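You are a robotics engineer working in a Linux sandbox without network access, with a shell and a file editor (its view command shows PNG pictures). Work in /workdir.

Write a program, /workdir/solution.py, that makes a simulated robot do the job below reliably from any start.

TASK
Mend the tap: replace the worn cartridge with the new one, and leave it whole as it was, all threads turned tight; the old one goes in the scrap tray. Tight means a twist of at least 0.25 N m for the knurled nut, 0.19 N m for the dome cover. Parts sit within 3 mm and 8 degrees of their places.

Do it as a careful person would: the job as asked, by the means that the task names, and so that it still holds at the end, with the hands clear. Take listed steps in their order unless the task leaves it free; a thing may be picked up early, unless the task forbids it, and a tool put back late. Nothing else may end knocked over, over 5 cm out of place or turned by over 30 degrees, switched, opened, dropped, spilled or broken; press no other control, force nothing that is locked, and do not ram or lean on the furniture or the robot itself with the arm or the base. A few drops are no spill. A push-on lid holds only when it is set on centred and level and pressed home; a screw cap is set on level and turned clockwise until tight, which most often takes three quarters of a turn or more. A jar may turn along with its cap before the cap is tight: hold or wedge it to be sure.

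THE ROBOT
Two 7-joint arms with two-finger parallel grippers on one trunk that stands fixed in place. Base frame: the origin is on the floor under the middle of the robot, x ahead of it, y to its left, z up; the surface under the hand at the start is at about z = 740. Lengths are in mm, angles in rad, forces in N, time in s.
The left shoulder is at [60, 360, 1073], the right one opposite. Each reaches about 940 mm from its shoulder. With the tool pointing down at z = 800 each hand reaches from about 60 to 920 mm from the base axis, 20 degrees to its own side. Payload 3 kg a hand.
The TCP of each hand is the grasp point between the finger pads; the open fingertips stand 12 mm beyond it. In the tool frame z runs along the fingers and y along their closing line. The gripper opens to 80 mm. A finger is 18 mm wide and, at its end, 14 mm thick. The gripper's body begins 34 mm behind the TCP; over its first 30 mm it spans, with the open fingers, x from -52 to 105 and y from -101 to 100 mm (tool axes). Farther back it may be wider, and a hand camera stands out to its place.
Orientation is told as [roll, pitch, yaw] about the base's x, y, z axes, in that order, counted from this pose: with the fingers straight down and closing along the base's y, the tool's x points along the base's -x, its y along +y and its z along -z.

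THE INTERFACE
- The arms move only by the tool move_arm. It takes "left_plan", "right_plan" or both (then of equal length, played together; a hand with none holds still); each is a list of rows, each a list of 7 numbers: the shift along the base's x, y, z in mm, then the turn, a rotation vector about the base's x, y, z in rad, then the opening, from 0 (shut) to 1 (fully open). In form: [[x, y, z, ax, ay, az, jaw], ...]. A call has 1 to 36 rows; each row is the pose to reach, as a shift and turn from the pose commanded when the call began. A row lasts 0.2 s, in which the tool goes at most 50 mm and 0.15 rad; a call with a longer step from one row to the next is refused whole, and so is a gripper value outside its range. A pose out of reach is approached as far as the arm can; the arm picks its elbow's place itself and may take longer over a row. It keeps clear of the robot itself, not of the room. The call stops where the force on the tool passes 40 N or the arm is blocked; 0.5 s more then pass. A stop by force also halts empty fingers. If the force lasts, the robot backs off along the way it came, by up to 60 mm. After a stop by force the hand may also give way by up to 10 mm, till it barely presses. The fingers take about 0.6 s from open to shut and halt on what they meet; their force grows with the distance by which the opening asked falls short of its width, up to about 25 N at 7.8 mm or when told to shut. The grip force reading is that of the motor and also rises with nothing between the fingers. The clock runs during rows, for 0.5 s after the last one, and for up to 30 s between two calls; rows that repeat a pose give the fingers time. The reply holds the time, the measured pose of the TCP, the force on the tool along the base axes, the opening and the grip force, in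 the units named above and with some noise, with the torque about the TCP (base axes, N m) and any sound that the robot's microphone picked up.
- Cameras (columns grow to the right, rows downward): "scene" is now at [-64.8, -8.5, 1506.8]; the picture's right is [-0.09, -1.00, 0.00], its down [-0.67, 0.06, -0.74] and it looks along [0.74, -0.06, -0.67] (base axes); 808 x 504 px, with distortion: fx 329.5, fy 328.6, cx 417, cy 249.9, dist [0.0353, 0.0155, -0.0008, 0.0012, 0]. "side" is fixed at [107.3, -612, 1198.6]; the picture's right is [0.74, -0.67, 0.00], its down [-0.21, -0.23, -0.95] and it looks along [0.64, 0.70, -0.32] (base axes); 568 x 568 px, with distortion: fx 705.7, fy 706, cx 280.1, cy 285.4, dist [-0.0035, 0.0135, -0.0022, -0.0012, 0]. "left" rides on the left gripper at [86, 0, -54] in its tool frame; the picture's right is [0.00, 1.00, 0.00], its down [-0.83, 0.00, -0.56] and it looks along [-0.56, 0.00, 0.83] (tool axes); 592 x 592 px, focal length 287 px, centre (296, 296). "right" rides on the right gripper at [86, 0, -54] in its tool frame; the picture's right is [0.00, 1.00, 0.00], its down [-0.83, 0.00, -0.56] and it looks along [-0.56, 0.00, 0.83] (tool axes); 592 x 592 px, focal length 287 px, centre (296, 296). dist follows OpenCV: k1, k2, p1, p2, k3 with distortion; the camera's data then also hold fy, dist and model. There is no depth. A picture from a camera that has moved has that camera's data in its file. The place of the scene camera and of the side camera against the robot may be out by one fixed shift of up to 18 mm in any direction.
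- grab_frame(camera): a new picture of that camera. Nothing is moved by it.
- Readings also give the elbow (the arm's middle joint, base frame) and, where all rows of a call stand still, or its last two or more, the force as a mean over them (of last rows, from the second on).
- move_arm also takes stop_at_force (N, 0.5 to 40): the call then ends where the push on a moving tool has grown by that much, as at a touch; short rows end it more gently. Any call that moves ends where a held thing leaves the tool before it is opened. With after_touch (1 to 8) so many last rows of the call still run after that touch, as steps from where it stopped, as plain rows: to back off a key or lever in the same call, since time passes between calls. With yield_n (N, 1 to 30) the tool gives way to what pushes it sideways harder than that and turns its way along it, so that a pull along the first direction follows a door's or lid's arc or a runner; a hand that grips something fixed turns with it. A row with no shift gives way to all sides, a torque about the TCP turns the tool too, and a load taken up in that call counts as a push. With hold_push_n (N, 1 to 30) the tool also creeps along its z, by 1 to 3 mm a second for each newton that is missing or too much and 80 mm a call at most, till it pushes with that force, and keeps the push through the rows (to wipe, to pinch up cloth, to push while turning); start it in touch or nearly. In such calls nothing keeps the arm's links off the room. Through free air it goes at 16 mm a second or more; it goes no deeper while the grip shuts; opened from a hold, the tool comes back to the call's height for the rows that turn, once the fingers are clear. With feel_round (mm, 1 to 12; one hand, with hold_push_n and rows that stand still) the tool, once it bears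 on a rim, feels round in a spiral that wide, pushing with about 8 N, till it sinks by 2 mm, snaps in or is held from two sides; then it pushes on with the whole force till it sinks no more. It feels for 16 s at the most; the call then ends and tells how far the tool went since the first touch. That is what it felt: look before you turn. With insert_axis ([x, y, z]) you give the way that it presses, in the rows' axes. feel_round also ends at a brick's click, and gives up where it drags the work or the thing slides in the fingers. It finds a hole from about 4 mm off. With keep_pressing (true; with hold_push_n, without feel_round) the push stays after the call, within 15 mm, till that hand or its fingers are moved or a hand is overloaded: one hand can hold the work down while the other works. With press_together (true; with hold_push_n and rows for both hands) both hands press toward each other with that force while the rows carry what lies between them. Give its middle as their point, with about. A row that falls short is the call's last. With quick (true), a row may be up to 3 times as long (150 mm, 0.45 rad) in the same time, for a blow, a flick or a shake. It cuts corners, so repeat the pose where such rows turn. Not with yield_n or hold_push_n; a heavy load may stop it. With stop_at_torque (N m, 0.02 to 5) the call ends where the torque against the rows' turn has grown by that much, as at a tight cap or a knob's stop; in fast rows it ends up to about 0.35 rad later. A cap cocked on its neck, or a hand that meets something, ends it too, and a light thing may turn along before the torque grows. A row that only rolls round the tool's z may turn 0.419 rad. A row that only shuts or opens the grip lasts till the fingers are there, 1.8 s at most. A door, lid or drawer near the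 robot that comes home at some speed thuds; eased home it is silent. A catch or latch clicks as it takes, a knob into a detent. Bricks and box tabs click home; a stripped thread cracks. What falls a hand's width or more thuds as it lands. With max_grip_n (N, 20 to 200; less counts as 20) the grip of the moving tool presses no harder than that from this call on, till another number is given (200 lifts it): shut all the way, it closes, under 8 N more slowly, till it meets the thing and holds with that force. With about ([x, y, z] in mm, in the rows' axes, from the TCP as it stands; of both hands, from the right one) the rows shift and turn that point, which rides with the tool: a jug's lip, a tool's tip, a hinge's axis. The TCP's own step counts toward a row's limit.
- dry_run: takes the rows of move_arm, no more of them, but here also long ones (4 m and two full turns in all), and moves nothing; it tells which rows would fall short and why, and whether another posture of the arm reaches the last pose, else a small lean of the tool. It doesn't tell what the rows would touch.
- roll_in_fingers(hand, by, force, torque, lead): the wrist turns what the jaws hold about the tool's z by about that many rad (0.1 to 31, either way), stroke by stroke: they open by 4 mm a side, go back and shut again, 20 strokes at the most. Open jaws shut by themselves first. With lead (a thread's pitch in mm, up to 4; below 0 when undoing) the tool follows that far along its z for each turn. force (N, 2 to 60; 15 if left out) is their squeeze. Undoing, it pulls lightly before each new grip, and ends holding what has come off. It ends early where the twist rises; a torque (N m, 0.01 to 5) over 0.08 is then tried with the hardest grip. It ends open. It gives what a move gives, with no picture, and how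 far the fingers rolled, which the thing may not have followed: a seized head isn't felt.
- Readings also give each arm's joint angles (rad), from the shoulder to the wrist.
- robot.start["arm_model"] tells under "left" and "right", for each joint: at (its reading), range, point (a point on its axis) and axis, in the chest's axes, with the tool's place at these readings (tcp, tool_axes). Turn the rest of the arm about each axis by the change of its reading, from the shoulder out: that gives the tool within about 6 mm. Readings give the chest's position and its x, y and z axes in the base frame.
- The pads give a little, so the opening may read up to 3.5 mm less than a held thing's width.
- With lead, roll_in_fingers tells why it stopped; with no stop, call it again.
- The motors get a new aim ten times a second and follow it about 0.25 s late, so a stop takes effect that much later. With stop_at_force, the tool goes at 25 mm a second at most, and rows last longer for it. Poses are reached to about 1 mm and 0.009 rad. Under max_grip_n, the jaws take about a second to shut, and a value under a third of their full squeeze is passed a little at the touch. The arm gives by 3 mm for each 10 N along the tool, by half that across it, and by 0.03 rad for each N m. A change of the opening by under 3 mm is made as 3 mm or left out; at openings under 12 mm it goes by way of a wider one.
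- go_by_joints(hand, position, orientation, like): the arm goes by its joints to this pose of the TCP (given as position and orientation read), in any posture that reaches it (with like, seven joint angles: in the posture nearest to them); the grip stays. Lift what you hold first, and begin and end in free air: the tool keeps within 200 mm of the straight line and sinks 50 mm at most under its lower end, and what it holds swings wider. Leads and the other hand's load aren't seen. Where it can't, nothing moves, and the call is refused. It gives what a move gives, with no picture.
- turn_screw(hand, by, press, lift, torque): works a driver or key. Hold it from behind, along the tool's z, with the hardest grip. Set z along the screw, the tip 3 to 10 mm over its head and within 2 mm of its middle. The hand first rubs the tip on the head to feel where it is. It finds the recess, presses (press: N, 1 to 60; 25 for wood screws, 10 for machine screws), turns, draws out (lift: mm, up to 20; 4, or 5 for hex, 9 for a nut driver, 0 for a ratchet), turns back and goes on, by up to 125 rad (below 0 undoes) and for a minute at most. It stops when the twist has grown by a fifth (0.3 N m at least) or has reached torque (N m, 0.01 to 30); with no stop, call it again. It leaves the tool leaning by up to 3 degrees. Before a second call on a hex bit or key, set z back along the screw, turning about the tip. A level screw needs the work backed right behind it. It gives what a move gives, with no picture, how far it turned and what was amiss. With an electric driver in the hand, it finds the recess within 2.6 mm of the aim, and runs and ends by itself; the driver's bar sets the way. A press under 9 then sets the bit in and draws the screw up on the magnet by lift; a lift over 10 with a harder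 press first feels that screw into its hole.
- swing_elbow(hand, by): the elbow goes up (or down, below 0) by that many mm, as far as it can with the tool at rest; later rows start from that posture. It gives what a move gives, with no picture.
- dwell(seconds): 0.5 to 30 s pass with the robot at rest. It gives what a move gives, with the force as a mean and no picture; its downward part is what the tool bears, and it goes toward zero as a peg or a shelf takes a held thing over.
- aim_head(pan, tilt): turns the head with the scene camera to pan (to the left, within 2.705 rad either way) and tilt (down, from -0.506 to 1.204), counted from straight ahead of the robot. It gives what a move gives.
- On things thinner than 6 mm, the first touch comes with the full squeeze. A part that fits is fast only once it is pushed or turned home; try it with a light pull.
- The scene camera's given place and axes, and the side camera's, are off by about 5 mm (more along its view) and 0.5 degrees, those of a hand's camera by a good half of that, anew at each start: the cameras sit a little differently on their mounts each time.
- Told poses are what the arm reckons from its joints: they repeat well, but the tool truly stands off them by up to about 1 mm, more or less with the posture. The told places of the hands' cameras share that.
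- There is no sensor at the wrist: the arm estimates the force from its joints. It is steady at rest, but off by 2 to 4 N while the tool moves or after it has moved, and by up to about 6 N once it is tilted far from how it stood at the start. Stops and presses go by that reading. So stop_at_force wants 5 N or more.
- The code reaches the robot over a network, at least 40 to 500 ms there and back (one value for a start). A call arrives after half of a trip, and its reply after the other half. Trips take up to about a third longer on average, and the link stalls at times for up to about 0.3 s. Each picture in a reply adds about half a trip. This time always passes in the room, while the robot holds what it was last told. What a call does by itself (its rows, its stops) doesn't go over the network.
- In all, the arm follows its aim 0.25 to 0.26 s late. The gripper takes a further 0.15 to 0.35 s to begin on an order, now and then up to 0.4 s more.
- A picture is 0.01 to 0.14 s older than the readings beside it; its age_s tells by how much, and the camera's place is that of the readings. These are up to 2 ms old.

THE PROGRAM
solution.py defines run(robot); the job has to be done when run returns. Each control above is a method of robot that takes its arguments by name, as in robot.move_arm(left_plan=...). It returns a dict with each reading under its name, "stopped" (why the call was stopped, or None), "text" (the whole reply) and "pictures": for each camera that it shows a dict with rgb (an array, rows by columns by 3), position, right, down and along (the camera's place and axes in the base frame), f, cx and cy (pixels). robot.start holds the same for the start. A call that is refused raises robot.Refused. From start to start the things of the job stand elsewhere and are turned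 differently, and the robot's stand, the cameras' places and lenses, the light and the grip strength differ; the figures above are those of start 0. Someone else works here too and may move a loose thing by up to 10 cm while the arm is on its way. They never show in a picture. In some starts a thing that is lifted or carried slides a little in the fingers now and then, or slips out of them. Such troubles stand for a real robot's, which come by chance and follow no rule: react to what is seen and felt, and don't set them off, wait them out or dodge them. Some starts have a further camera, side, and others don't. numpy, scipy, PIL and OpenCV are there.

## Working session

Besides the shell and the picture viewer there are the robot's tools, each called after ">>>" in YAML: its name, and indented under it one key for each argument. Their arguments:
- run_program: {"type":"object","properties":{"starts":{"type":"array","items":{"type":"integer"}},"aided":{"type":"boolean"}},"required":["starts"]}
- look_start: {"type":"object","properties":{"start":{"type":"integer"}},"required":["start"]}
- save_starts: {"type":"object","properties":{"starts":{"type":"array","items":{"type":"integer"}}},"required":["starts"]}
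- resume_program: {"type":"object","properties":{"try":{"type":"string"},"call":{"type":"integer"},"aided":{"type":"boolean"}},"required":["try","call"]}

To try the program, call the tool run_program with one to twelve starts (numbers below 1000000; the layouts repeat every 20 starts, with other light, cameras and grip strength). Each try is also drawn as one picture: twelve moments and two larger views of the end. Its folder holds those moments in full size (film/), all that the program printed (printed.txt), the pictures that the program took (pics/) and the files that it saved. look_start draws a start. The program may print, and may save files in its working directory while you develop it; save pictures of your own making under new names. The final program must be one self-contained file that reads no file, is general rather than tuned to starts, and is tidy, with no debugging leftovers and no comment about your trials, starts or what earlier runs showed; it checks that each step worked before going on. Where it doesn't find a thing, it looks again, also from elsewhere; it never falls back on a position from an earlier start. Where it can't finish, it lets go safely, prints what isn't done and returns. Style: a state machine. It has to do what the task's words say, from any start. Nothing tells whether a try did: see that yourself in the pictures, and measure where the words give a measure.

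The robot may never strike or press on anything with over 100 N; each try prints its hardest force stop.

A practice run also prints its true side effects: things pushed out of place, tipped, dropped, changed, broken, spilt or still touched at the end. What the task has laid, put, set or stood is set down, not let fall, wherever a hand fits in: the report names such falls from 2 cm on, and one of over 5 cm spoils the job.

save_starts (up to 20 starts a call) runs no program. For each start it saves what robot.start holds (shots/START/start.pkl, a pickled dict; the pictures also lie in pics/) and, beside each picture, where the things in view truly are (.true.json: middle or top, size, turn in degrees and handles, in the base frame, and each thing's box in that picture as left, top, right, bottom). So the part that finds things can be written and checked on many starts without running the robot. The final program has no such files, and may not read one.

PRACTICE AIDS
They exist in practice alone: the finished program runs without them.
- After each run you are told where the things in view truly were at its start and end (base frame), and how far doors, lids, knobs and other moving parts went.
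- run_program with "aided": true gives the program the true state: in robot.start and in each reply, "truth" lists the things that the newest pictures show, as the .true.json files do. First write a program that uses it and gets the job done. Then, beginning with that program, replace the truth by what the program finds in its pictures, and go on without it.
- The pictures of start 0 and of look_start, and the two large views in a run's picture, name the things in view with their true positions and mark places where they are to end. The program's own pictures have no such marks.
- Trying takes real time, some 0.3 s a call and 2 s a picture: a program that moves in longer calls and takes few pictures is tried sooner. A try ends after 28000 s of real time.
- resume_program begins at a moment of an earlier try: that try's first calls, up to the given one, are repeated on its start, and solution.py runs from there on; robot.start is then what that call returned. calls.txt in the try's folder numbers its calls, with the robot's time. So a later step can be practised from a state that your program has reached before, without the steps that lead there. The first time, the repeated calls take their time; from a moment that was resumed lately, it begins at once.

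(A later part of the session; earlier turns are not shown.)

```bash
cd /workdir && wc -l src/*.py dev/*.py && cat src/p0_head.py src/p1_kit.py
```

```text
   109 src/p0_head.py
   184 src/p1_kit.py
   359 src/p2_sight.py
   204 src/p3_arm.py
   973 src/p4_job.py
   153 dev/a1.py
    59 dev/base.py
    17 dev/e1.py
    18 dev/e10.py
    13 dev/e11.py
    14 dev/e12.py
    22 dev/e2.py
    18 dev/e3.py
    27 dev/e4.py
    30 dev/e5.py
    23 dev/e6.py
    14 dev/e7.py
    17 dev/e8.py
    21 dev/e9.py
    71 dev/geo.py
    94 dev/hooks.py
    37 dev/lib.py
    16 dev/mont.py
    27 dev/x1.py
    11 dev/x2.py
     9 dev/x3.py
    16 dev/x4.py
    23 dev/x5.py
  2579 total
"""Replace the worn cartridge of a mixer tap and put the tap together again.

The program is a state machine (class Job).  Things are found by laying edge
and colour models of the kit's parts over the pictures.  Lengths are in mm,
angles in rad, forces in N.  A part's own frame has its origin in the middle of
its foot and its x axis along its lug, handle or spout.
"""
from collections import Counter
from contextlib import contextmanager
from dataclasses import dataclass, field, replace
from enum import Enum, auto

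import cv2
import numpy as np
from scipy.spatial import cKDTree
from scipy.spatial.transform import Rotation

UP = np.array([0.0, 0.0, 1.0])
TABLE_HEIGHT = 740.0
BOARD_THICKNESS = 12.0


class Trouble(Exception):
    """A step did not work; the state machine decides how to go on."""


class Slip(Trouble):
    """What the fingers held has left them."""


# ------------------------------------------------------------------ geometry

def turned(yaw):
    return Rotation.from_rotvec([0.0, 0.0, yaw]).as_matrix()


def pitched(angle):
    return Rotation.from_rotvec([0.0, angle, 0.0]).as_matrix()


def heading(yaw):
    return np.array([np.cos(yaw), np.sin(yaw), 0.0])


def wrapped(angle):
    return (angle + np.pi) % (2 * np.pi) - np.pi


def at_height(point, z):
    return np.array([point[0], point[1], z], float)


def apart(a, b):
    """Horizontal distance between two points."""
    return float(np.hypot(a[0] - b[0], a[1] - b[1]))


def unit(vector):
    return vector / np.linalg.norm(vector)


def span(half, step):
    count = int(round(half / step))
    return np.arange(-count, count + 1) * step


def lattice(xs, ys, zs=(0.0,)):
    return np.stack(np.meshgrid(xs, ys, zs), -1).reshape(-1, 3).astype(float)


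@dataclass(eq=False)
class Pose:
    position: np.ndarray
    axes: np.ndarray

    @property
    def yaw(self):
        return float(np.arctan2(self.axes[1, 0], self.axes[0, 0]))

    @property
    def tilt(self):
        return float(np.arccos(np.clip(self.axes[2, 2], -1, 1)))

    def outward(self, points):
        """From this frame into the base frame."""
        return np.asarray(points, float) @ self.axes.T + self.position

    def inward(self, points):
        """From the base frame into this frame."""
        return (np.asarray(points, float) - self.position) @ self.axes

    def along(self, distance):
        """Shifted along its own z."""
        return Pose(self.outward(distance * UP), self.axes)

    def times(self, other):
        return Pose(self.outward(other.position), self.axes @ other.axes)

    def inverse(self):
        return Pose(self.inward(np.zeros(3)), self.axes.T)

    def seen_from(self, frame):
        return frame.inverse().times(self)

    def nudged(self, change):
        """Shifted by change[:3] and turned by change[3:], in the base's axes."""
        return Pose(self.position + change[:3],
                    Rotation.from_rotvec(change[3:6]).as_matrix() @ self.axes)


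# ------------------------------------------------------------------- the kit

def ring(radius, z, count=40, centre=(0.0, 0.0)):
    """Edge points of a level circle: rows of a point and its tangent."""
    a = (np.arange(count) + 0.5) * 2 * np.pi / count
    return np.c_[centre[0] + radius * np.cos(a), centre[1] + radius * np.sin(a),
                 np.full(count, z), -np.sin(a), np.cos(a), np.zeros(count)]


def line(start, end, count):
    start, way = np.array(start, float), np.subtract(end, start)
    share = (np.arange(count)[:, None] + 0.5) / count
    return np.c_[start + share * way, np.tile(unit(way), (count, 1))]


def path(corners, count):
    return np.vstack([line(a, b, count) for a, b in zip(corners, corners[1:])])


def rectangle(x0, x1, half_y, z, count):
    return path([(x0, -half_y, z), (x1, -half_y, z), (x1, half_y, z),
                 (x0, half_y, z), (x0, -half_y, z)], count)


@dataclass(eq=False)
class Shape:
    """What a camera sees of a thing, in the thing's own frame."""
    edges: np.ndarray
    solids: list = field(default_factory=list)   # tubes: inner and outer radius, foot, top
    skins: list = field(default_factory=list)    # pairs of a material and points on it
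    outlined: bool = False                       # the tubes' outlines count as edges too

    def raised(self, z):
        return Shape(self.edges + [0, 0, z, 0, 0, 0],
                     [(a, b, foot + z, top + z) for a, b, foot, top in self.solids],
                     [(material, points[:, :3] + z * UP) for material, points in self.skins],
                     self.outlined)

    def __add__(self, other):
        return Shape(np.vstack([self.edges, other.edges]), self.solids + other.solids,
                     self.skins + other.skins, self.outlined)

    @property
    def cloud(self):
        """Points all over the thing's outside."""
        rings = [ring(outer, z, 20) for _, outer, foot, top in self.solids
                 for z in np.linspace(foot, top, int((top - foot) / 8) + 2)]
        return np.vstack(rings + [self.edges])[:, :3]

    def visible(self, points, eye):
        rays = eye - points[:, :3]
        rays /= np.linalg.norm(rays, axis=1, keepdims=True)
        probes = points[:, None, :3] + rays[:, None] * np.arange(1.5, 150, 1.5)[:, None]
        radius, z = np.hypot(probes[..., 0], probes[..., 1]), probes[..., 2]
        free = np.ones(len(points), bool)
        for inner, outer, foot, top in self.solids:
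            free &= ~((radius > inner) & (radius < outer - 0.4)
                      & (z > foot + 0.4) & (z < top - 0.4)).any(1)
        return free

    def outlines(self, eye):
        """Where the tubes' sides turn away from this point."""
        away, lines = np.hypot(eye[0], eye[1]), []
        for _, outer, foot, top in self.solids:
            count = int((top - foot) * away / np.linalg.norm(eye) / 2)
            for side in (-1, 1) if count and away > outer else ():
                rim = outer * heading(np.arctan2(eye[1], eye[0]) + side * np.arccos(outer / away))
                lines.append(line(rim + foot * UP, rim + top * UP, count))
        return lines

    def seen_from(self, eye):
        """The shape without what it hides of itself from this point."""
        edges = np.vstack([self.edges] + (self.outlines(eye) if self.outlined else []))
        skins = [(material, points[self.visible(points, eye)]) for material, points in self.skins]
        return Shape(edges[self.visible(edges, eye)], self.solids, [skin for skin in skins if len(skin[1])])


@dataclass(eq=False)
class Part:
    name: str
    shape: Shape            # what of it is round
    width: float            # between the fingers
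    waist: float            # the middle of the band that they take, above its foot
    grip: float             # the TCP above its foot
    height: float
    seat: float             # its foot above the tap's foot when it is home
    key: Shape = None       # what tells which way it points
    inside: Shape = None    # the walls of a hollow part, with the edges within
    turns: int = 0          # length of its thread
    tight: float = 0.0      # twist that the task asks for, N m

    @property
    def whole(self):
        return self.shape + self.key if self.key else self.shape

    @property
    def middle(self):
        return float(self.shape.edges[:, 2].mean())

    @property
    def all_round(self):
        """Its round shape as it is seen from any side."""
        if self.inside:
            return Shape(np.vstack([self.shape.edges, self.inside.edges]), self.inside.solids, outlined=True)
        return Shape(self.shape.edges, self.shape.solids, self.shape.skins, outlined=True)

    def shape_at(self, pose):
        """The whole shape to look for when it has this attitude."""
        if pose.tilt < 0.5:
            return self.whole
        return self.all_round + self.key if self.key else self.all_round


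def cartridge(name, material):
    lug = path([(17.4, -3.4, 37), (20.3, -3.4, 37), (20.3, 3.4, 37), (17.4, 3.4, 37)], 3)
    stem = rectangle(-4.45, 4.45, 4.45, 71.5, 4)
    solids = [(-1, 17.4, 0, 38), (-1, 12.3, 37, 52), (-1, 5, 51, 71)]
    body = Shape(np.vstack([ring(17.4, 38), ring(12.3, 52, 28), ring(17.3, 0)]), solids,
                 [(material, np.vstack([ring(15, 38, 10), ring(9, 52, 8), ring(17.4, 19, 8)]))])
    key = Shape(np.vstack([lug, lug, stem]), solids,
                [(material, line((19, -3, 37), (19, 3, 37), 3))])
    return Part(name, body, width=24.5, waist=45, grip=52, height=72, seat=78, key=key)


HANDLE_LENGTH = 100.0
LEVER = Part(
    'lever',
    Shape(np.vstack([ring(20, 23, 48), ring(21.8, 0)]),
          [(-1, 20, 0, 23), (-1, 21.8, 0, 8), (-1, 10, 22, 25)]),
    width=44, waist=10, grip=15, height=34, seat=133,
    key=Shape(np.vstack([ring(1.8, 26.6, 8, (8, 4)), ring(1.8, 26.6, 8, (8, -4)),
                         line((25, 8.4, 22.8), (99, 8.1, 34.4), 12),
                         line((25, -8.4, 22.8), (99, -8.1, 34.4), 12),
                         line((99, -8, 34.4), (99, 8, 34.4), 4),
                         rectangle(-4.8, 4.8, 4.8, 0, 3)])))
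HANDLE = np.vstack([line((24, y, z), (99, y, z + 11.6), 25)[:, :3] for y in (-8, 0, 8) for z in (15, 22.8)])
DOME = Part(
    'dome cover',
    Shape(np.vstack([ring(26, 21.3), ring(14.25, 25.1), ring(27.5, 0)]),
          [(14.7, 27.5, 0, 19), (14.7, 20, 18, 24.5)]),
    width=55, waist=10, grip=15, height=25, seat=104, turns=2, tight=0.19,
    inside=Shape(np.vstack([ring(25.2, 0), ring(20.8, 21.5), ring(14.1, 21.5)]),
                 [(25.6, 27.5, 0, 19), (22.5, 26, 18, 21.5), (14.7, 22.9, 21.3, 24.6)]))
NUT = Part(
    'knurled nut',
    Shape(np.vstack([ring(23.75, 14.2), ring(12.9, 14.2), ring(24.2, 0)]),
          [(13.3, 24.2, 0, 14)]),
    width=48.5, waist=7, grip=13.5, height=14, seat=106, turns=3, tight=0.25,
    inside=Shape(np.vstack([ring(21.2, 0), ring(21.2, 9.5), ring(12.9, 9.5)]),
                 [(21.7, 24.2, 0, 14), (13.3, 22.1, 9.3, 14)]))
WORN = cartridge('worn cartridge', 'beige')
NEW = cartridge('new cartridge', 'blue')
PITCH = 1.5

BLOCK_HEIGHT = 32.0
BLOCK = Shape(rectangle(-55, 84.7, 99.8, BLOCK_HEIGHT, 20), [(-1, 27.3, 30, 104)],
              [('oak', lattice((-35, 15, 65), (-80, -55, 55, 80), (BLOCK_HEIGHT,)))])
BODY = Shape(np.vstack([ring(27.1, 104), ring(20.9, 115), ring(18.7, 115.5)]),
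             [(18.9, 20.9, 103, 115)])
COLLAR_HEIGHT = 116.0
TRAY_FLOOR = 4.0
TRAY_HEIGHT = 28.0
TRAY = Shape(rectangle(-64, 64, 54, TRAY_HEIGHT, 12),
             skins=[('red', lattice((-45, 0, 45), (-35, 0, 35), (15,)))])

# In the tap's frame: the block's top, the spout, and the room that is left free behind the board.
SURROUNDINGS = np.vstack(
    [lattice(np.linspace(-55, 85, 15), span(100, 10), (BLOCK_HEIGHT,)),
     lattice(np.arange(30, 190, 10), (-13, 0, 13), (60, 80, 100))]
    + [lattice((-behind,), span(600, 15), (height,))
       for behind, height in ((110, 25), (110, 50), (118, 80), (125, 110), (135, 140),
                              (145, 170), (165, 220), (182, 270))])


def tap_shape(stack):
    """The tap on its block with these parts in their places."""
    shape = BLOCK + BODY
    for part in stack:
        seated = (part.whole if part is LEVER else part.shape).raised(part.seat)
        if part.turns:
            seated.solids = [(-1, *solid[1:]) for solid in seated.solids]
        shape = shape + Shape(seated.edges, seated.solids)
    return shape
```

```bash
cd /workdir && cat src/p2_sight.py
```

```text
# --------------------------------------------------------------------- sight

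# Materials by their tint, which is (log R/G, log G/B) less that of the board.
MATERIALS = {
    'beige': lambda u, v: (abs(u - 0.04) < 0.2) & (abs(v - 0.04) < 0.2),
    'oak': lambda u, v: (u > 0.02) & (u < 0.35) & (v > 0.07) & (v < 0.35),
    'blue': lambda u, v: (u < -0.25) & (v < -0.42),
    'red': lambda u, v: (u > 0.25) & (v < 0.08),
}
HAND_COVERS_FROM_ROW = 530


def grain_of(image, blur):
    """Each pixel's edge direction as a complex number of twice its angle; small where no edge is."""
    red, green, blue = cv2.split(cv2.GaussianBlur(image, (0, 0), blur))
    doubled, power = 0, (0.02 / (0.5 + blur)) ** 2
    for channel in ((red + green + blue) / 3, red - green, green - blue):
        gx, gy = (cv2.Sobel(channel, cv2.CV_32F, *order) / 8 for order in ((1, 0), (0, 1)))
        doubled, power = doubled + (gy - 1j * gx) ** 2, power + gx * gx + gy * gy
    return doubled / power


class View:
    """A picture with its camera.  `mount` corrects the camera's told place and axes."""

    def __init__(self, picture, on_hand, mount=np.zeros(6), board_tint=np.zeros(2)):
        self.rgb = np.asarray(picture['rgb'])
        self.told = Pose(np.array(picture['position'], float),
                         Rotation.from_matrix(np.c_[picture['right'], picture['down'],
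                                                    picture['along']]).as_matrix())
        self.focal = np.array([picture['f'], picture.get('fy', picture['f'])])
        self.centre = np.array([picture['cx'], picture['cy']])
        self.distortion = picture.get('dist')
        rows, columns = self.rgb.shape[:2]
        self.size = np.array([columns, HAND_COVERS_FROM_ROW if on_hand else rows])
        smooth = cv2.GaussianBlur(self.rgb.astype(np.float32), (0, 0), 0.7)
        self.lab = cv2.cvtColor(smooth / 255, cv2.COLOR_RGB2Lab)
        self.log = np.log(smooth + 8)
        self.tint = cv2.GaussianBlur(-np.diff(self.log, axis=2), (0, 0), 0.8) - board_tint
        self.grains = {}
        self.remount(mount)

    def remount(self, mount):
        self.camera = self.told.times(Pose(mount[:3], Rotation.from_rotvec(mount[3:]).as_matrix()))

    def project(self, points):
        local = self.camera.inward(points)
        flat = local[..., :2] / np.maximum(local[..., 2:], 1.0)
        if self.distortion is not None:
            k1, k2, p1, p2, k3 = self.distortion
            x, y = flat[..., :1], flat[..., 1:]
            r2 = np.minimum(x * x + y * y, 4.0)
            flat = flat * (1 + r2 * (k1 + r2 * (k2 + r2 * k3))) + np.concatenate(
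                [2 * p1 * x * y + p2 * (r2 + 2 * x * x), p1 * (r2 + 2 * y * y) + 2 * p2 * x * y], -1)
        return flat * self.focal + self.centre

    def project_edges(self, points, tangents):
        pixels = self.project(points)
        along = self.project(points + 0.1 * tangents) - pixels
        return pixels, along / (np.linalg.norm(along, axis=-1, keepdims=True) + 1e-9)

    def shows(self, pixels, margin=0):
        return ((pixels >= margin) & (pixels <= self.size - 1 - margin)).all(-1)

    def sample(self, image, pixels):
        index = np.rint(np.clip(pixels, 0, self.size - 1)).astype(int)
        return image[index[..., 1], index[..., 0]]

    def made_of(self, material, points):
        pixels = self.project(points)
        tint = self.sample(self.tint, pixels)
        return MATERIALS[material](tint[..., 0], tint[..., 1]) & self.shows(pixels)

    def usual_tint(self, points):
        """The tint of the brighter half of these points."""
        pixels = self.project(points)
        pixels = pixels[self.shows(pixels)]
        if len(pixels) < 20:
            return np.zeros(2)
        light = self.sample(self.log, pixels).sum(1)
        return np.median(self.sample(self.tint, pixels)[light >= np.median(light)], axis=0)

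    def grain(self, blur):
        blur = round(max(blur, 0.5) * 2) / 2
        if blur not in self.grains:
            self.grains[blur] = grain_of(self.log, blur)
        return self.grains[blur]

    def nearest_edges(self, points, tangents, reach):
        """Where the picture has an edge across each model point: place, normal, weight."""
        pixels, along = self.project_edges(points, tangents)
        normals = along[:, ::-1] * [1, -1]
        steps = span(reach + 1, 0.5)
        profile = 0
        for side in (-1.5, 0.0, 1.5):
            probes = (pixels + side * along)[:, None] + steps[:, None] * normals[:, None]
            probes = np.clip(probes, -10, 2000).astype(np.float32)
            profile = profile + cv2.remap(self.lab, probes[..., 0], probes[..., 1], cv2.INTER_LINEAR) / 3
        slope = np.linalg.norm((profile[:, 2:] - profile[:, :-2]) * [1, 1.5, 1.5], axis=2)
        before, here, after, steps = slope[:, :-2], slope[:, 1:-1], slope[:, 2:], steps[2:-2]
        merit = ((here >= before) & (here > after)) * np.minimum(here, 12) * np.exp(-(steps / reach) ** 2)
        best = merit.argmax(1)
        a, b, c = (values[np.arange(len(best)), best] for values in (before, here, after))
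        offset = steps[best] + np.clip(0.25 * (a - c) / np.minimum(a - 2 * b + c, -1e-6), -0.5, 0.5)
        found = (merit.max(1) > 0) & (b > 1.0) & self.shows(pixels, reach + 2)
        return pixels + offset[:, None] * normals, normals, found * np.minimum(b / 6, 1)


def skin_match(view, shape, positions, axes):
    """The share of a shape's coloured points that look right, for each position."""
    shares = [view.made_of(material, positions[:, None] + points[:, :3] @ axes.T).mean(1)
              for material, points in shape.skins]
    return np.mean(shares, axis=0) if shares else np.ones(len(positions))


def edge_match(view, shape, positions, axes, blur):
    """How well the picture's edges run along the shape's, up to 1, for each position."""
    pixels, along = view.project_edges(positions[:, None] + shape.edges[:, :3] @ axes.T,
                                       shape.edges[:, 3:] @ axes.T)
    direction = (along[..., 0] - 1j * along[..., 1]) ** 2
    return ((view.sample(view.grain(blur), pixels) * direction).real * view.shows(pixels)).mean(1)


def match(view, shape, pose):
    """Edge and colour match of a shape at one pose."""
    shape, place = shape.seen_from(pose.inward(view.camera.position)), pose.position[None]
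    return (float(edge_match(view, shape, place, pose.axes, 0.5)[0]),
            float(skin_match(view, shape, place, pose.axes)[0]))


def support(views, shape, pose):
    """How much of the pictures a shape at this pose explains: the more edges that match, the better."""
    return sum((match(view, shape, pose)[0] - 0.3)
               * len(shape.seen_from(pose.inward(view.camera.position)).edges) for view in views)


def sweep(views, shape, positions, rotations, step, count=1):
    """The best few of all these poses of a shape; the positions lie `step` apart."""
    middle, scored = positions.mean(0), []
    for axes in rotations:
        likely, score = positions, np.zeros(len(positions))
        for view in views:
            seen = shape.seen_from(Pose(middle, axes).inward(view.camera.position))
            blur = 0.4 * step * view.focal[0] / np.linalg.norm(middle - view.camera.position)
            skin = skin_match(view, seen, likely, axes)
            keep = skin >= 0.6 * skin.max()
            likely = likely[keep]
            score = score[keep] + edge_match(view, seen, likely, axes, blur) + 0.4 * skin[keep]
        scored += [(score[i], likely[i], axes) for i in np.argsort(-score)[:20 * count]]
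    best = []
    for _, position, axes in sorted(scored, key=lambda entry: -entry[0]):
        if all(np.linalg.norm(position - pose.position) > 4 * step for pose in best):
            best.append(Pose(position, axes))
            if len(best) == count:
                break
    return best


def adjust(layout, spread, reaches=(5, 4, 3, 2, 2)):
    """Robust least squares on edges.

    layout(change) yields (view, edges, pose) for a change of the unknowns, and
    `spread` tells how far each unknown may be off.  Returns the best change.
    """
    spread = np.asarray(spread, float)
    free = np.eye(len(spread))[spread > 0] * spread
    state = np.zeros(len(free))
    for reach in reaches:
        targets = [view.nearest_edges(pose.outward(edges[:, :3]), edges[:, 3:] @ pose.axes.T, reach)
                   for view, edges, pose in layout(state @ free)]

        def misses(values):
            return np.concatenate([((view.project(pose.outward(edges[:, :3])) - places) * normals).sum(1)
                                   for (view, edges, pose), (places, normals, _)
                                   in zip(layout(values @ free), targets)])

        miss = misses(state)
        slopes = np.stack([(misses(state + nudge) - miss) * 1e3 for nudge in 1e-3 * np.eye(len(free))], 1)
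        trust = np.concatenate([target[2] for target in targets])
        step = np.zeros(len(free))
        for _ in range(6):
            weight = trust * np.clip(1 - ((miss + slopes @ step) / max(0.8 * reach, 1.5)) ** 2, 0, 1) ** 2
            step = -np.linalg.solve(slopes.T @ (slopes * weight[:, None]) + np.eye(len(free)),
                                    slopes.T @ (weight * miss) + state)
        state = state + step
    return state @ free


def refine(views, shape, pose, spread):
    """The pose near this one at which the shape fits the pictures best."""
    seen = [(view, shape.seen_from(pose.inward(view.camera.position)).edges) for view in views]
    return pose.nudged(adjust(lambda change: [(*pair, pose.nudged(change)) for pair in seen], spread))


def calibrate(views, shape, pose, height_spread):
    """From several views of one thing: the camera's mount and the thing's pose."""
    edges = [shape.seen_from(pose.inward(view.camera.position)).edges for view in views]

    def layout(change):
        for view, seen in zip(views, edges):
            view.remount(change[6:])
            yield view, seen, pose.nudged(change)

    change = adjust(layout, [5, 5, height_spread, 0, 0, 0.05] + [3] * 3 + [0.005] * 3,
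                    reaches=(12, 10, 8, 6, 4, 3, 2, 2))
    for view in views:
        view.remount(change[6:])
    return change[6:], pose.nudged(change)


def all_yaws(step, within=np.pi, about=0.0):
    return [turned(about + yaw) for yaw in span(within, step)]


def find_flat(view, shape, centre, half, step, rotations, height_spread=0.3, count=3):
    """The best (match, pose) of a shape that stands at the centre's height, or None."""
    positions = centre + lattice(span(half, step), span(half, step))
    positions = positions[view.shows(view.project(positions + shape.edges[:, 2].mean() * UP))]
    if not len(positions):
        return None
    spread = [step + 2, step + 2, height_spread, 0, 0, 0.1 * (len(rotations) > 1)]
    found = []
    for pose in sweep([view], shape, positions, rotations, step, count):
        pose = refine([view], shape, pose, spread)
        found.append((match(view, shape, pose), pose))
    return best_of(found)


def find_rectangles(view, material, length, width, centre, half, count):
    """Poses of the level rectangles of this size and material that stand out best round a point."""
    cell = 3.0
    steps, reach = span(half, cell), span(np.hypot(length, width) / 2 + 2 * cell, cell)
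    points = centre + lattice(steps, steps)
    pixels = view.project(points).reshape(len(steps), -1, 2)
    plan = cv2.remap(view.log, np.clip(pixels, -10, 2000).astype(np.float32), None, cv2.INTER_LINEAR)
    grain = grain_of(plan, 1.0) * view.shows(pixels, 3)
    colour = view.made_of(material, points).reshape(grain.shape).astype(np.float32)
    best, yaws = np.zeros(grain.shape), np.zeros(grain.shape)
    for yaw in np.arange(0, np.pi, 0.05):
        local = abs(lattice(reach, reach) @ turned(yaw)).reshape(len(reach), -1, 3)
        past_end, past_side = local[..., 0] - length / 2, local[..., 1] - width / 2
        sides, ends = (abs(past_side) < cell) & (past_end < 0), (abs(past_end) < cell) & (past_side < 0)
        inside = (past_end < 0) & (past_side < 0)
        along = (grain * np.exp(-2j * yaw)).real.astype(np.float32)
        score = (cv2.filter2D(along, -1, (sides / sides.sum() - ends / ends.sum()) / 2)
                 + 0.3 * cv2.filter2D(colour, -1, inside / inside.sum()))
        yaws[score > best] = yaw
        best = np.maximum(best, score)
    best, found = best.ravel(), []
    while len(found) < count and best.max() > 0.35:
        top = best.argmax()
        found.append(Pose(points[top], turned(yaws.ravel()[top])))
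        best[np.linalg.norm(points - points[top], axis=1) < 30] = 0
    return found


def best_of(found):
    found = [entry for entry in found if entry]
    return max(found, key=lambda entry: entry[0][0] + 0.4 * entry[0][1]) if found else None


def find_tap(view, stack, centre, half):
    """The best (match, pose) of the tap within `half` of this point on the board, or None."""
    shape, found = tap_shape(stack), []
    for block in find_rectangles(view, 'oak', 140, 200, centre + BLOCK_HEIGHT * UP, half + 130, 3):
        for yaw in (block.yaw, block.yaw + np.pi):
            axis = at_height(block.position - 15 * heading(yaw), centre[2])
            found.append(find_flat(view, shape, axis, 21, 3.0, all_yaws(0.04, 0.08, yaw), 4, 2))
    return best_of(found)


def track_tap(view, stack, last):
    """The tap's pose if it is about where it was, else None."""
    found = find_flat(view, tap_shape(stack), last.position, 6, 1.0, all_yaws(0.02, 0.08, last.yaw), count=1)
    if found and found[0][0] > 0.4 and match(view, BLOCK, found[1])[0] > 0.2:
        return found[1]
    return None


def find_tray(view, centre, half):
    """The tray's pose within `half` of this point on the board, or None."""
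    found = best_of(
        find_flat(view, TRAY, at_height(rim.position, centre[2]), 9, 3.0, all_yaws(0.05, 0.1, rim.yaw), count=1)
        for rim in find_rectangles(view, 'red', 128, 108, centre + TRAY_HEIGHT * UP, half + 90, 3))
    return found[1] if found and min(found[0]) > 0.35 else None


def find_standing(view, part, centre, half):
    """The pose of a part that stands upright within `half` of this point, or None."""
    found = find_flat(view, part.shape, centre, half, 2.0, [np.eye(3)])
    if not found or found[0][0] < (0.4 if part.shape.skins else 0.55) or found[0][1] < 0.4:
        return None
    if not part.key:
        return found[1]
    return refine([view], part.whole, keyed([view], part, found[1]), [1, 1, 0.3, 0, 0, 0.05])


def keyed(views, part, pose):
    """A part's pose, turned about its own axis to where its handle or lug is seen."""
    return sweep(views, part.key, pose.position[None], [pose.axes @ turn for turn in all_yaws(0.035)], 0.7)[0]


def find_resting(view, part, ground):
    """Where a part seems to stand, lie or be upside down on these points: its middles, the likeliest first."""
    shape, found = part.all_round.raised(-part.middle), []
    ground = ground[view.shows(view.project(ground), 10)]
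    for tilt, yaws in ((0.0, [0.0]), (np.pi, [0.0]), (np.pi / 2, span(np.pi, 0.2))):
        lift = -(shape.cloud @ pitched(tilt).T)[:, 2].min()
        rotations = [turned(yaw) @ pitched(tilt) for yaw in yaws]
        for pose in sweep([view], shape, ground + lift * UP, rotations, 3.0, 2) if len(ground) else ():
            pose = refine([view], shape, pose, [4, 4, 2, 0.1, 0.1, 0.1])
            found.append((*match(view, shape, pose), pose.position))
    middles = []
    for edges, colour, middle in sorted(found, key=lambda entry: -entry[0]):
        if edges > 0.4 and colour > 0.3 and all(apart(middle, other) > 30 for other in middles):
            middles.append(middle)
    return middles


def find_askew(views, part, middles):
    """The (edge match, pose) of a part in any attitude with its middle at one of these points."""
    shape, found = part.all_round.raised(-part.middle), []
    for tilts in np.split(np.linspace(0, np.pi, 18), 3):
        rotations = [turned(yaw) @ pitched(tilt) for tilt in tilts
                     for yaw in np.linspace(0, 2 * np.pi, 1 + int(31 * np.sin(tilt)), endpoint=False)]
        for pose in sweep(views, shape, middles, rotations, 3.0, 2):
            found.append(refine(views, shape, pose, [3, 3, 3, 0.1, 0.1, 0.1]).along(-part.middle))
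    shape = part.all_round
    if part.key:
        shape = shape + part.key
        found = [refine(views, shape, keyed(views, part, pose), [1, 1, 1, 0.1, 0.1, 0.1]) for pose in found]
    pose = max(found, key=lambda pose: support(views, shape, pose))
    return np.mean([match(view, shape, pose)[0] for view in views]), pose


def recheck(view, shape, pose):
    """The pose of a thing if it is still within a few millimetres of this one, else None."""
    found = find_flat(view, replace(shape, skins=[]), pose.position, 5, 1.0, [pose.axes], count=1)
    return found[1] if found and found[0][0] > 0.35 else None


def find_held(view, part, hand, expected):
    """A held part's pose in the hand's frame, or None.  It may have slid or tipped."""
    whole = part.shape_at(expected)
    shape = Shape(whole.edges[np.hypot(*whole.edges[:, :2].T) < 40], whole.solids,
                  outlined=whole.outlined).raised(-part.grip)
    pivot, best = hand.times(expected).along(part.grip).position, None
    for aside, down, lean in ((3, 3, 0.0), (12, 12 + part.height - part.grip, 0.42)):
        slides = lattice(span(aside, 1.0), span(1, 1.0), np.arange(-down, aside + 1)) @ hand.axes.T
        rotations = [hand.axes @ pitched(angle) @ expected.axes for angle in span(lean, 0.07)]
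        pose, = sweep([view], shape, pivot + slides, rotations, 1.0)
        pose = refine([view], shape, pose, [2, 2, 2, 0.02, 0.02, 0])
        quality = match(view, shape, pose)[0]
        if best is None or quality > best[0] + 0.08:
            best = quality, pose
        if quality > 0.7:
            break
    return best[1].along(-part.grip).seen_from(hand) if best[0] > 0.3 else None
```

```bash
cd /workdir && cat src/p3_arm.py
```

```text
# ---------------------------------------------------------------------- arms

FULL_OPENING = 80.0
FINGERTIP = 12.0            # beyond the TCP
CAMERA_BEHIND = 86.0        # the hand's x axis points from its camera to its fingers
EASY_REACH = 780.0          # from the shoulder, with the tool pointing down


def hand_axes(yaw, lean=0.0, cant=0.0):
    """The hand's z points to its wrist; a positive lean brings its camera up, cant tips it sideways."""
    return turned(yaw) @ Rotation.from_rotvec([cant, lean, 0.0]).as_matrix()


def hand_angles(axes):
    """Yaw, lean and cant of a hand with these axes."""
    _, _, z, w = Rotation.from_matrix(axes).as_quat()
    yaw = 2 * np.arctan2(z, w)
    cant, lean, _ = Rotation.from_matrix(turned(-yaw) @ axes).as_rotvec()
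    return yaw, lean, cant


def hand_boxes(opening):
    """The left half of a hand as boxes, each by two corners: body, camera, finger and fingertip."""
    inside = opening / 2
    return np.array([[(-60, 0, 34), (52, 101, 260)], [(-100, 0, 46), (-60, 50, 130)],
                     [(-10, inside, 8), (10, inside + 24, 34)],
                     [(-9, inside, -FINGERTIP), (9, inside + 15, 8)]])


def hand_cloud(opening):
    """Points all through the front of a hand."""
    half = np.vstack([lattice(*np.linspace(low, np.minimum(high, [60, 110, 60]), 12).T)
                      for low, high in hand_boxes(opening)])
    return np.vstack([half, half * [1, -1, 1]])


def hand_depth(axes, opening):
    """How far the lowest point of a hand with these axes lies under its TCP."""
    down = -axes[2]
    down[1] = abs(down[1])
    return float((hand_boxes(opening) * down).max(1).sum(1).max())


def clearance(obstacles, hand, opening):
    """The least gap between a hand at this pose and a cloud of points."""
    local = hand.inward(obstacles)
    local[:, 1] = abs(local[:, 1])
    return float(min(np.linalg.norm(local - np.clip(local, low, high), axis=1).min(initial=100)
                     for low, high in hand_boxes(opening)))


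@dataclass(eq=False)
class Stance:
    """A pose of the hand, by its TCP and its angles."""
    point: np.ndarray
    yaw: float
    lean: float = 0.0
    cant: float = 0.0

    @classmethod
    def of(cls, pose):
        return cls(pose.position, *hand_angles(pose.axes))

    @property
    def axes(self):
        return hand_axes(self.yaw, self.lean, self.cant)

    @property
    def way_out(self):
        """The steepest way up along which the fingers slide past what is between them."""
        closing = self.axes[:, 1]
        return unit(UP - closing[2] * closing)


class Arm:
    """One arm with its camera.  It keeps track of the pose that was last commanded."""

    def __init__(self, robot, side):
        self.robot, self.side, self.reply = robot, side, robot.start
        model = robot.start['arm_model'][side]
        self.shoulder = (np.array(robot.start['chest position'])
                         + np.array(model['point'][0]) @ np.array(robot.start['chest axes']))
        low, high = model['range'][-1]
        self.wrist_middle = np.sign(model['axis'][-1][2]) * (low + high) / 2
        self.wrist_play = (high - low) / 2 - 0.25
        self.opening_asked = FULL_OPENING
        self.lean = self.cant = 0.0
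        self.mount, self.board_tint, self.calibrated = np.zeros(6), np.zeros(2), False
        self.outer_side = np.sign(self.shoulder[1])
        self.adopt_pose()

    def reading(self, name):
        return np.array(self.reply[f'{self.side}_{name}'], float)

    @property
    def pose(self):
        return Pose(self.reading('position'), Rotation.from_euler('xyz', self.reading('orientation')).as_matrix())

    @property
    def opening(self):
        return float(self.reading('opening'))

    @property
    def push(self):
        """The upward force on the tool."""
        return float(self.reading('force')[2])

    @property
    def twist(self):
        return float(self.reading('moment')[2])

    def heard(self, *sounds):
        return any(f'heard: {sound}' in self.reply['text'] for sound in sounds)

    def adopt_pose(self):
        self.aim = self.pose
        self.yaw = self.wrist_yaw(hand_angles(self.aim.axes)[0], self.aim.position)

    def easy_yaw(self, point):
        """The yaw in the middle of what the wrist allows over this point."""
        return np.arctan2(*(point - self.shoulder)[1::-1]) + self.wrist_middle

    def wrist_yaw(self, yaw, point):
        middle = self.easy_yaw(point)
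        return middle + wrapped(yaw - middle)

    def stretch(self, point):
        return apart(point, self.shoulder)

    def rows(self, poses):
        return [[*map(float, pose.position - self.aim.position),
                 *map(float, Rotation.from_matrix(pose.axes @ self.aim.axes.T).as_rotvec()),
                 self.opening_asked / FULL_OPENING] for pose in poses]

    def way(self, to, angles, step, turn):
        """The poses on the straight way to a point and to these angles of the hand, and each one's turn."""
        first = np.array([self.yaw, self.lean, self.cant])
        astray = Rotation.from_matrix(hand_axes(*first).T @ self.aim.axes).as_rotvec()
        angle = abs(angles - first).sum() + np.linalg.norm(astray)
        count = int(max(1, np.ceil(np.linalg.norm(to - self.aim.position) / step), np.ceil(angle / turn - 0.05)))
        return [Pose(self.aim.position + share * (to - self.aim.position),
                     hand_axes(*(first + share * (angles - first)))
                     @ Rotation.from_rotvec((1 - share) * astray).as_matrix())
                for share in np.arange(1, count + 1) / count], angle / count

    def can_reach(self, stance, via_height):
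        """Whether the hand can come down on a stance from that height."""
        point, yaw = stance.point, stance.yaw
        if abs(yaw - self.easy_yaw(point)) > self.wrist_play or self.stretch(point) > EASY_REACH + 20:
            return False
        poses = self.way(at_height(point, via_height), np.array([yaw, 0.0, 0.0]), 400, 1.0)[0]
        poses += [Pose(poses[-1].position, stance.axes), Pose(point, stance.axes)]
        return 'every row is in reach' in self.robot.dry_run(**{f'{self.side}_plan': self.rows(poses)})['text']

    def move(self, to=None, yaw=None, lean=None, cant=None, opening=None, step=35.0, turn=0.12, rest=0, **options):
        """Go straight to a pose; what is left out stays.  Returns why the move was stopped, or None."""
        to = self.aim.position if to is None else np.array(to, float)
        angles = np.array([old if new is None else new
                           for old, new in ((self.yaw, yaw), (self.lean, lean), (self.cant, cant))])
        if opening is not None:
            self.opening_asked = float(np.clip(opening, 0, FULL_OPENING))
        poses, turn = self.way(to, angles, step, turn)
        poses += poses[-1:] * rest
        self.yaw, self.lean, self.cant = angles
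        per_call = int(min(36, 3.0 / max(turn, 0.01)))
        for first in range(0, len(poses), per_call):
            batch = poses[first:first + per_call]
            self.reply = self.robot.move_arm(**{f'{self.side}_plan': self.rows(batch)}, **options)
            self.aim = batch[-1]
            if self.reply['stopped']:
                self.adopt_pose()
                if 'left the tool' in self.reply['stopped']:
                    raise Slip(f'a part has slipped out of the {self.side} hand')
                return self.reply['stopped']
        return None

    def shift(self, dz, **options):
        return self.move(self.aim.position + dz * UP, **options)

    def go(self, to=None, yaw=None, **options):
        """Move through free air, and check that the hand got there."""
        to = self.aim.position if to is None else to
        yaw = self.yaw if yaw is None else yaw
        for allowed in (1.5, 4.0, 4.0):
            if self.move(to, yaw, **options):
                break
            if np.linalg.norm(self.pose.position - to) < allowed:
                return
            self.adopt_pose()
        raise Trouble(f'the {self.side} hand did not get where it should')

    def set_fingers(self, opening, **options):
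        self.move(opening=opening, rest=1, **options)

    def feel_in(self, radius):
        """Feel round under a light push till the held part sinks in."""
        self.reply = self.robot.move_arm(**{f'{self.side}_plan': self.rows([self.aim] * 4)},
                                         hold_push_n=8, feel_round=radius)
        self.adopt_pose()

    def look(self):
        picture = self.robot.grab_frame(camera=self.side)['pictures'][self.side]
        return View(picture, True, self.mount, self.board_tint)
```

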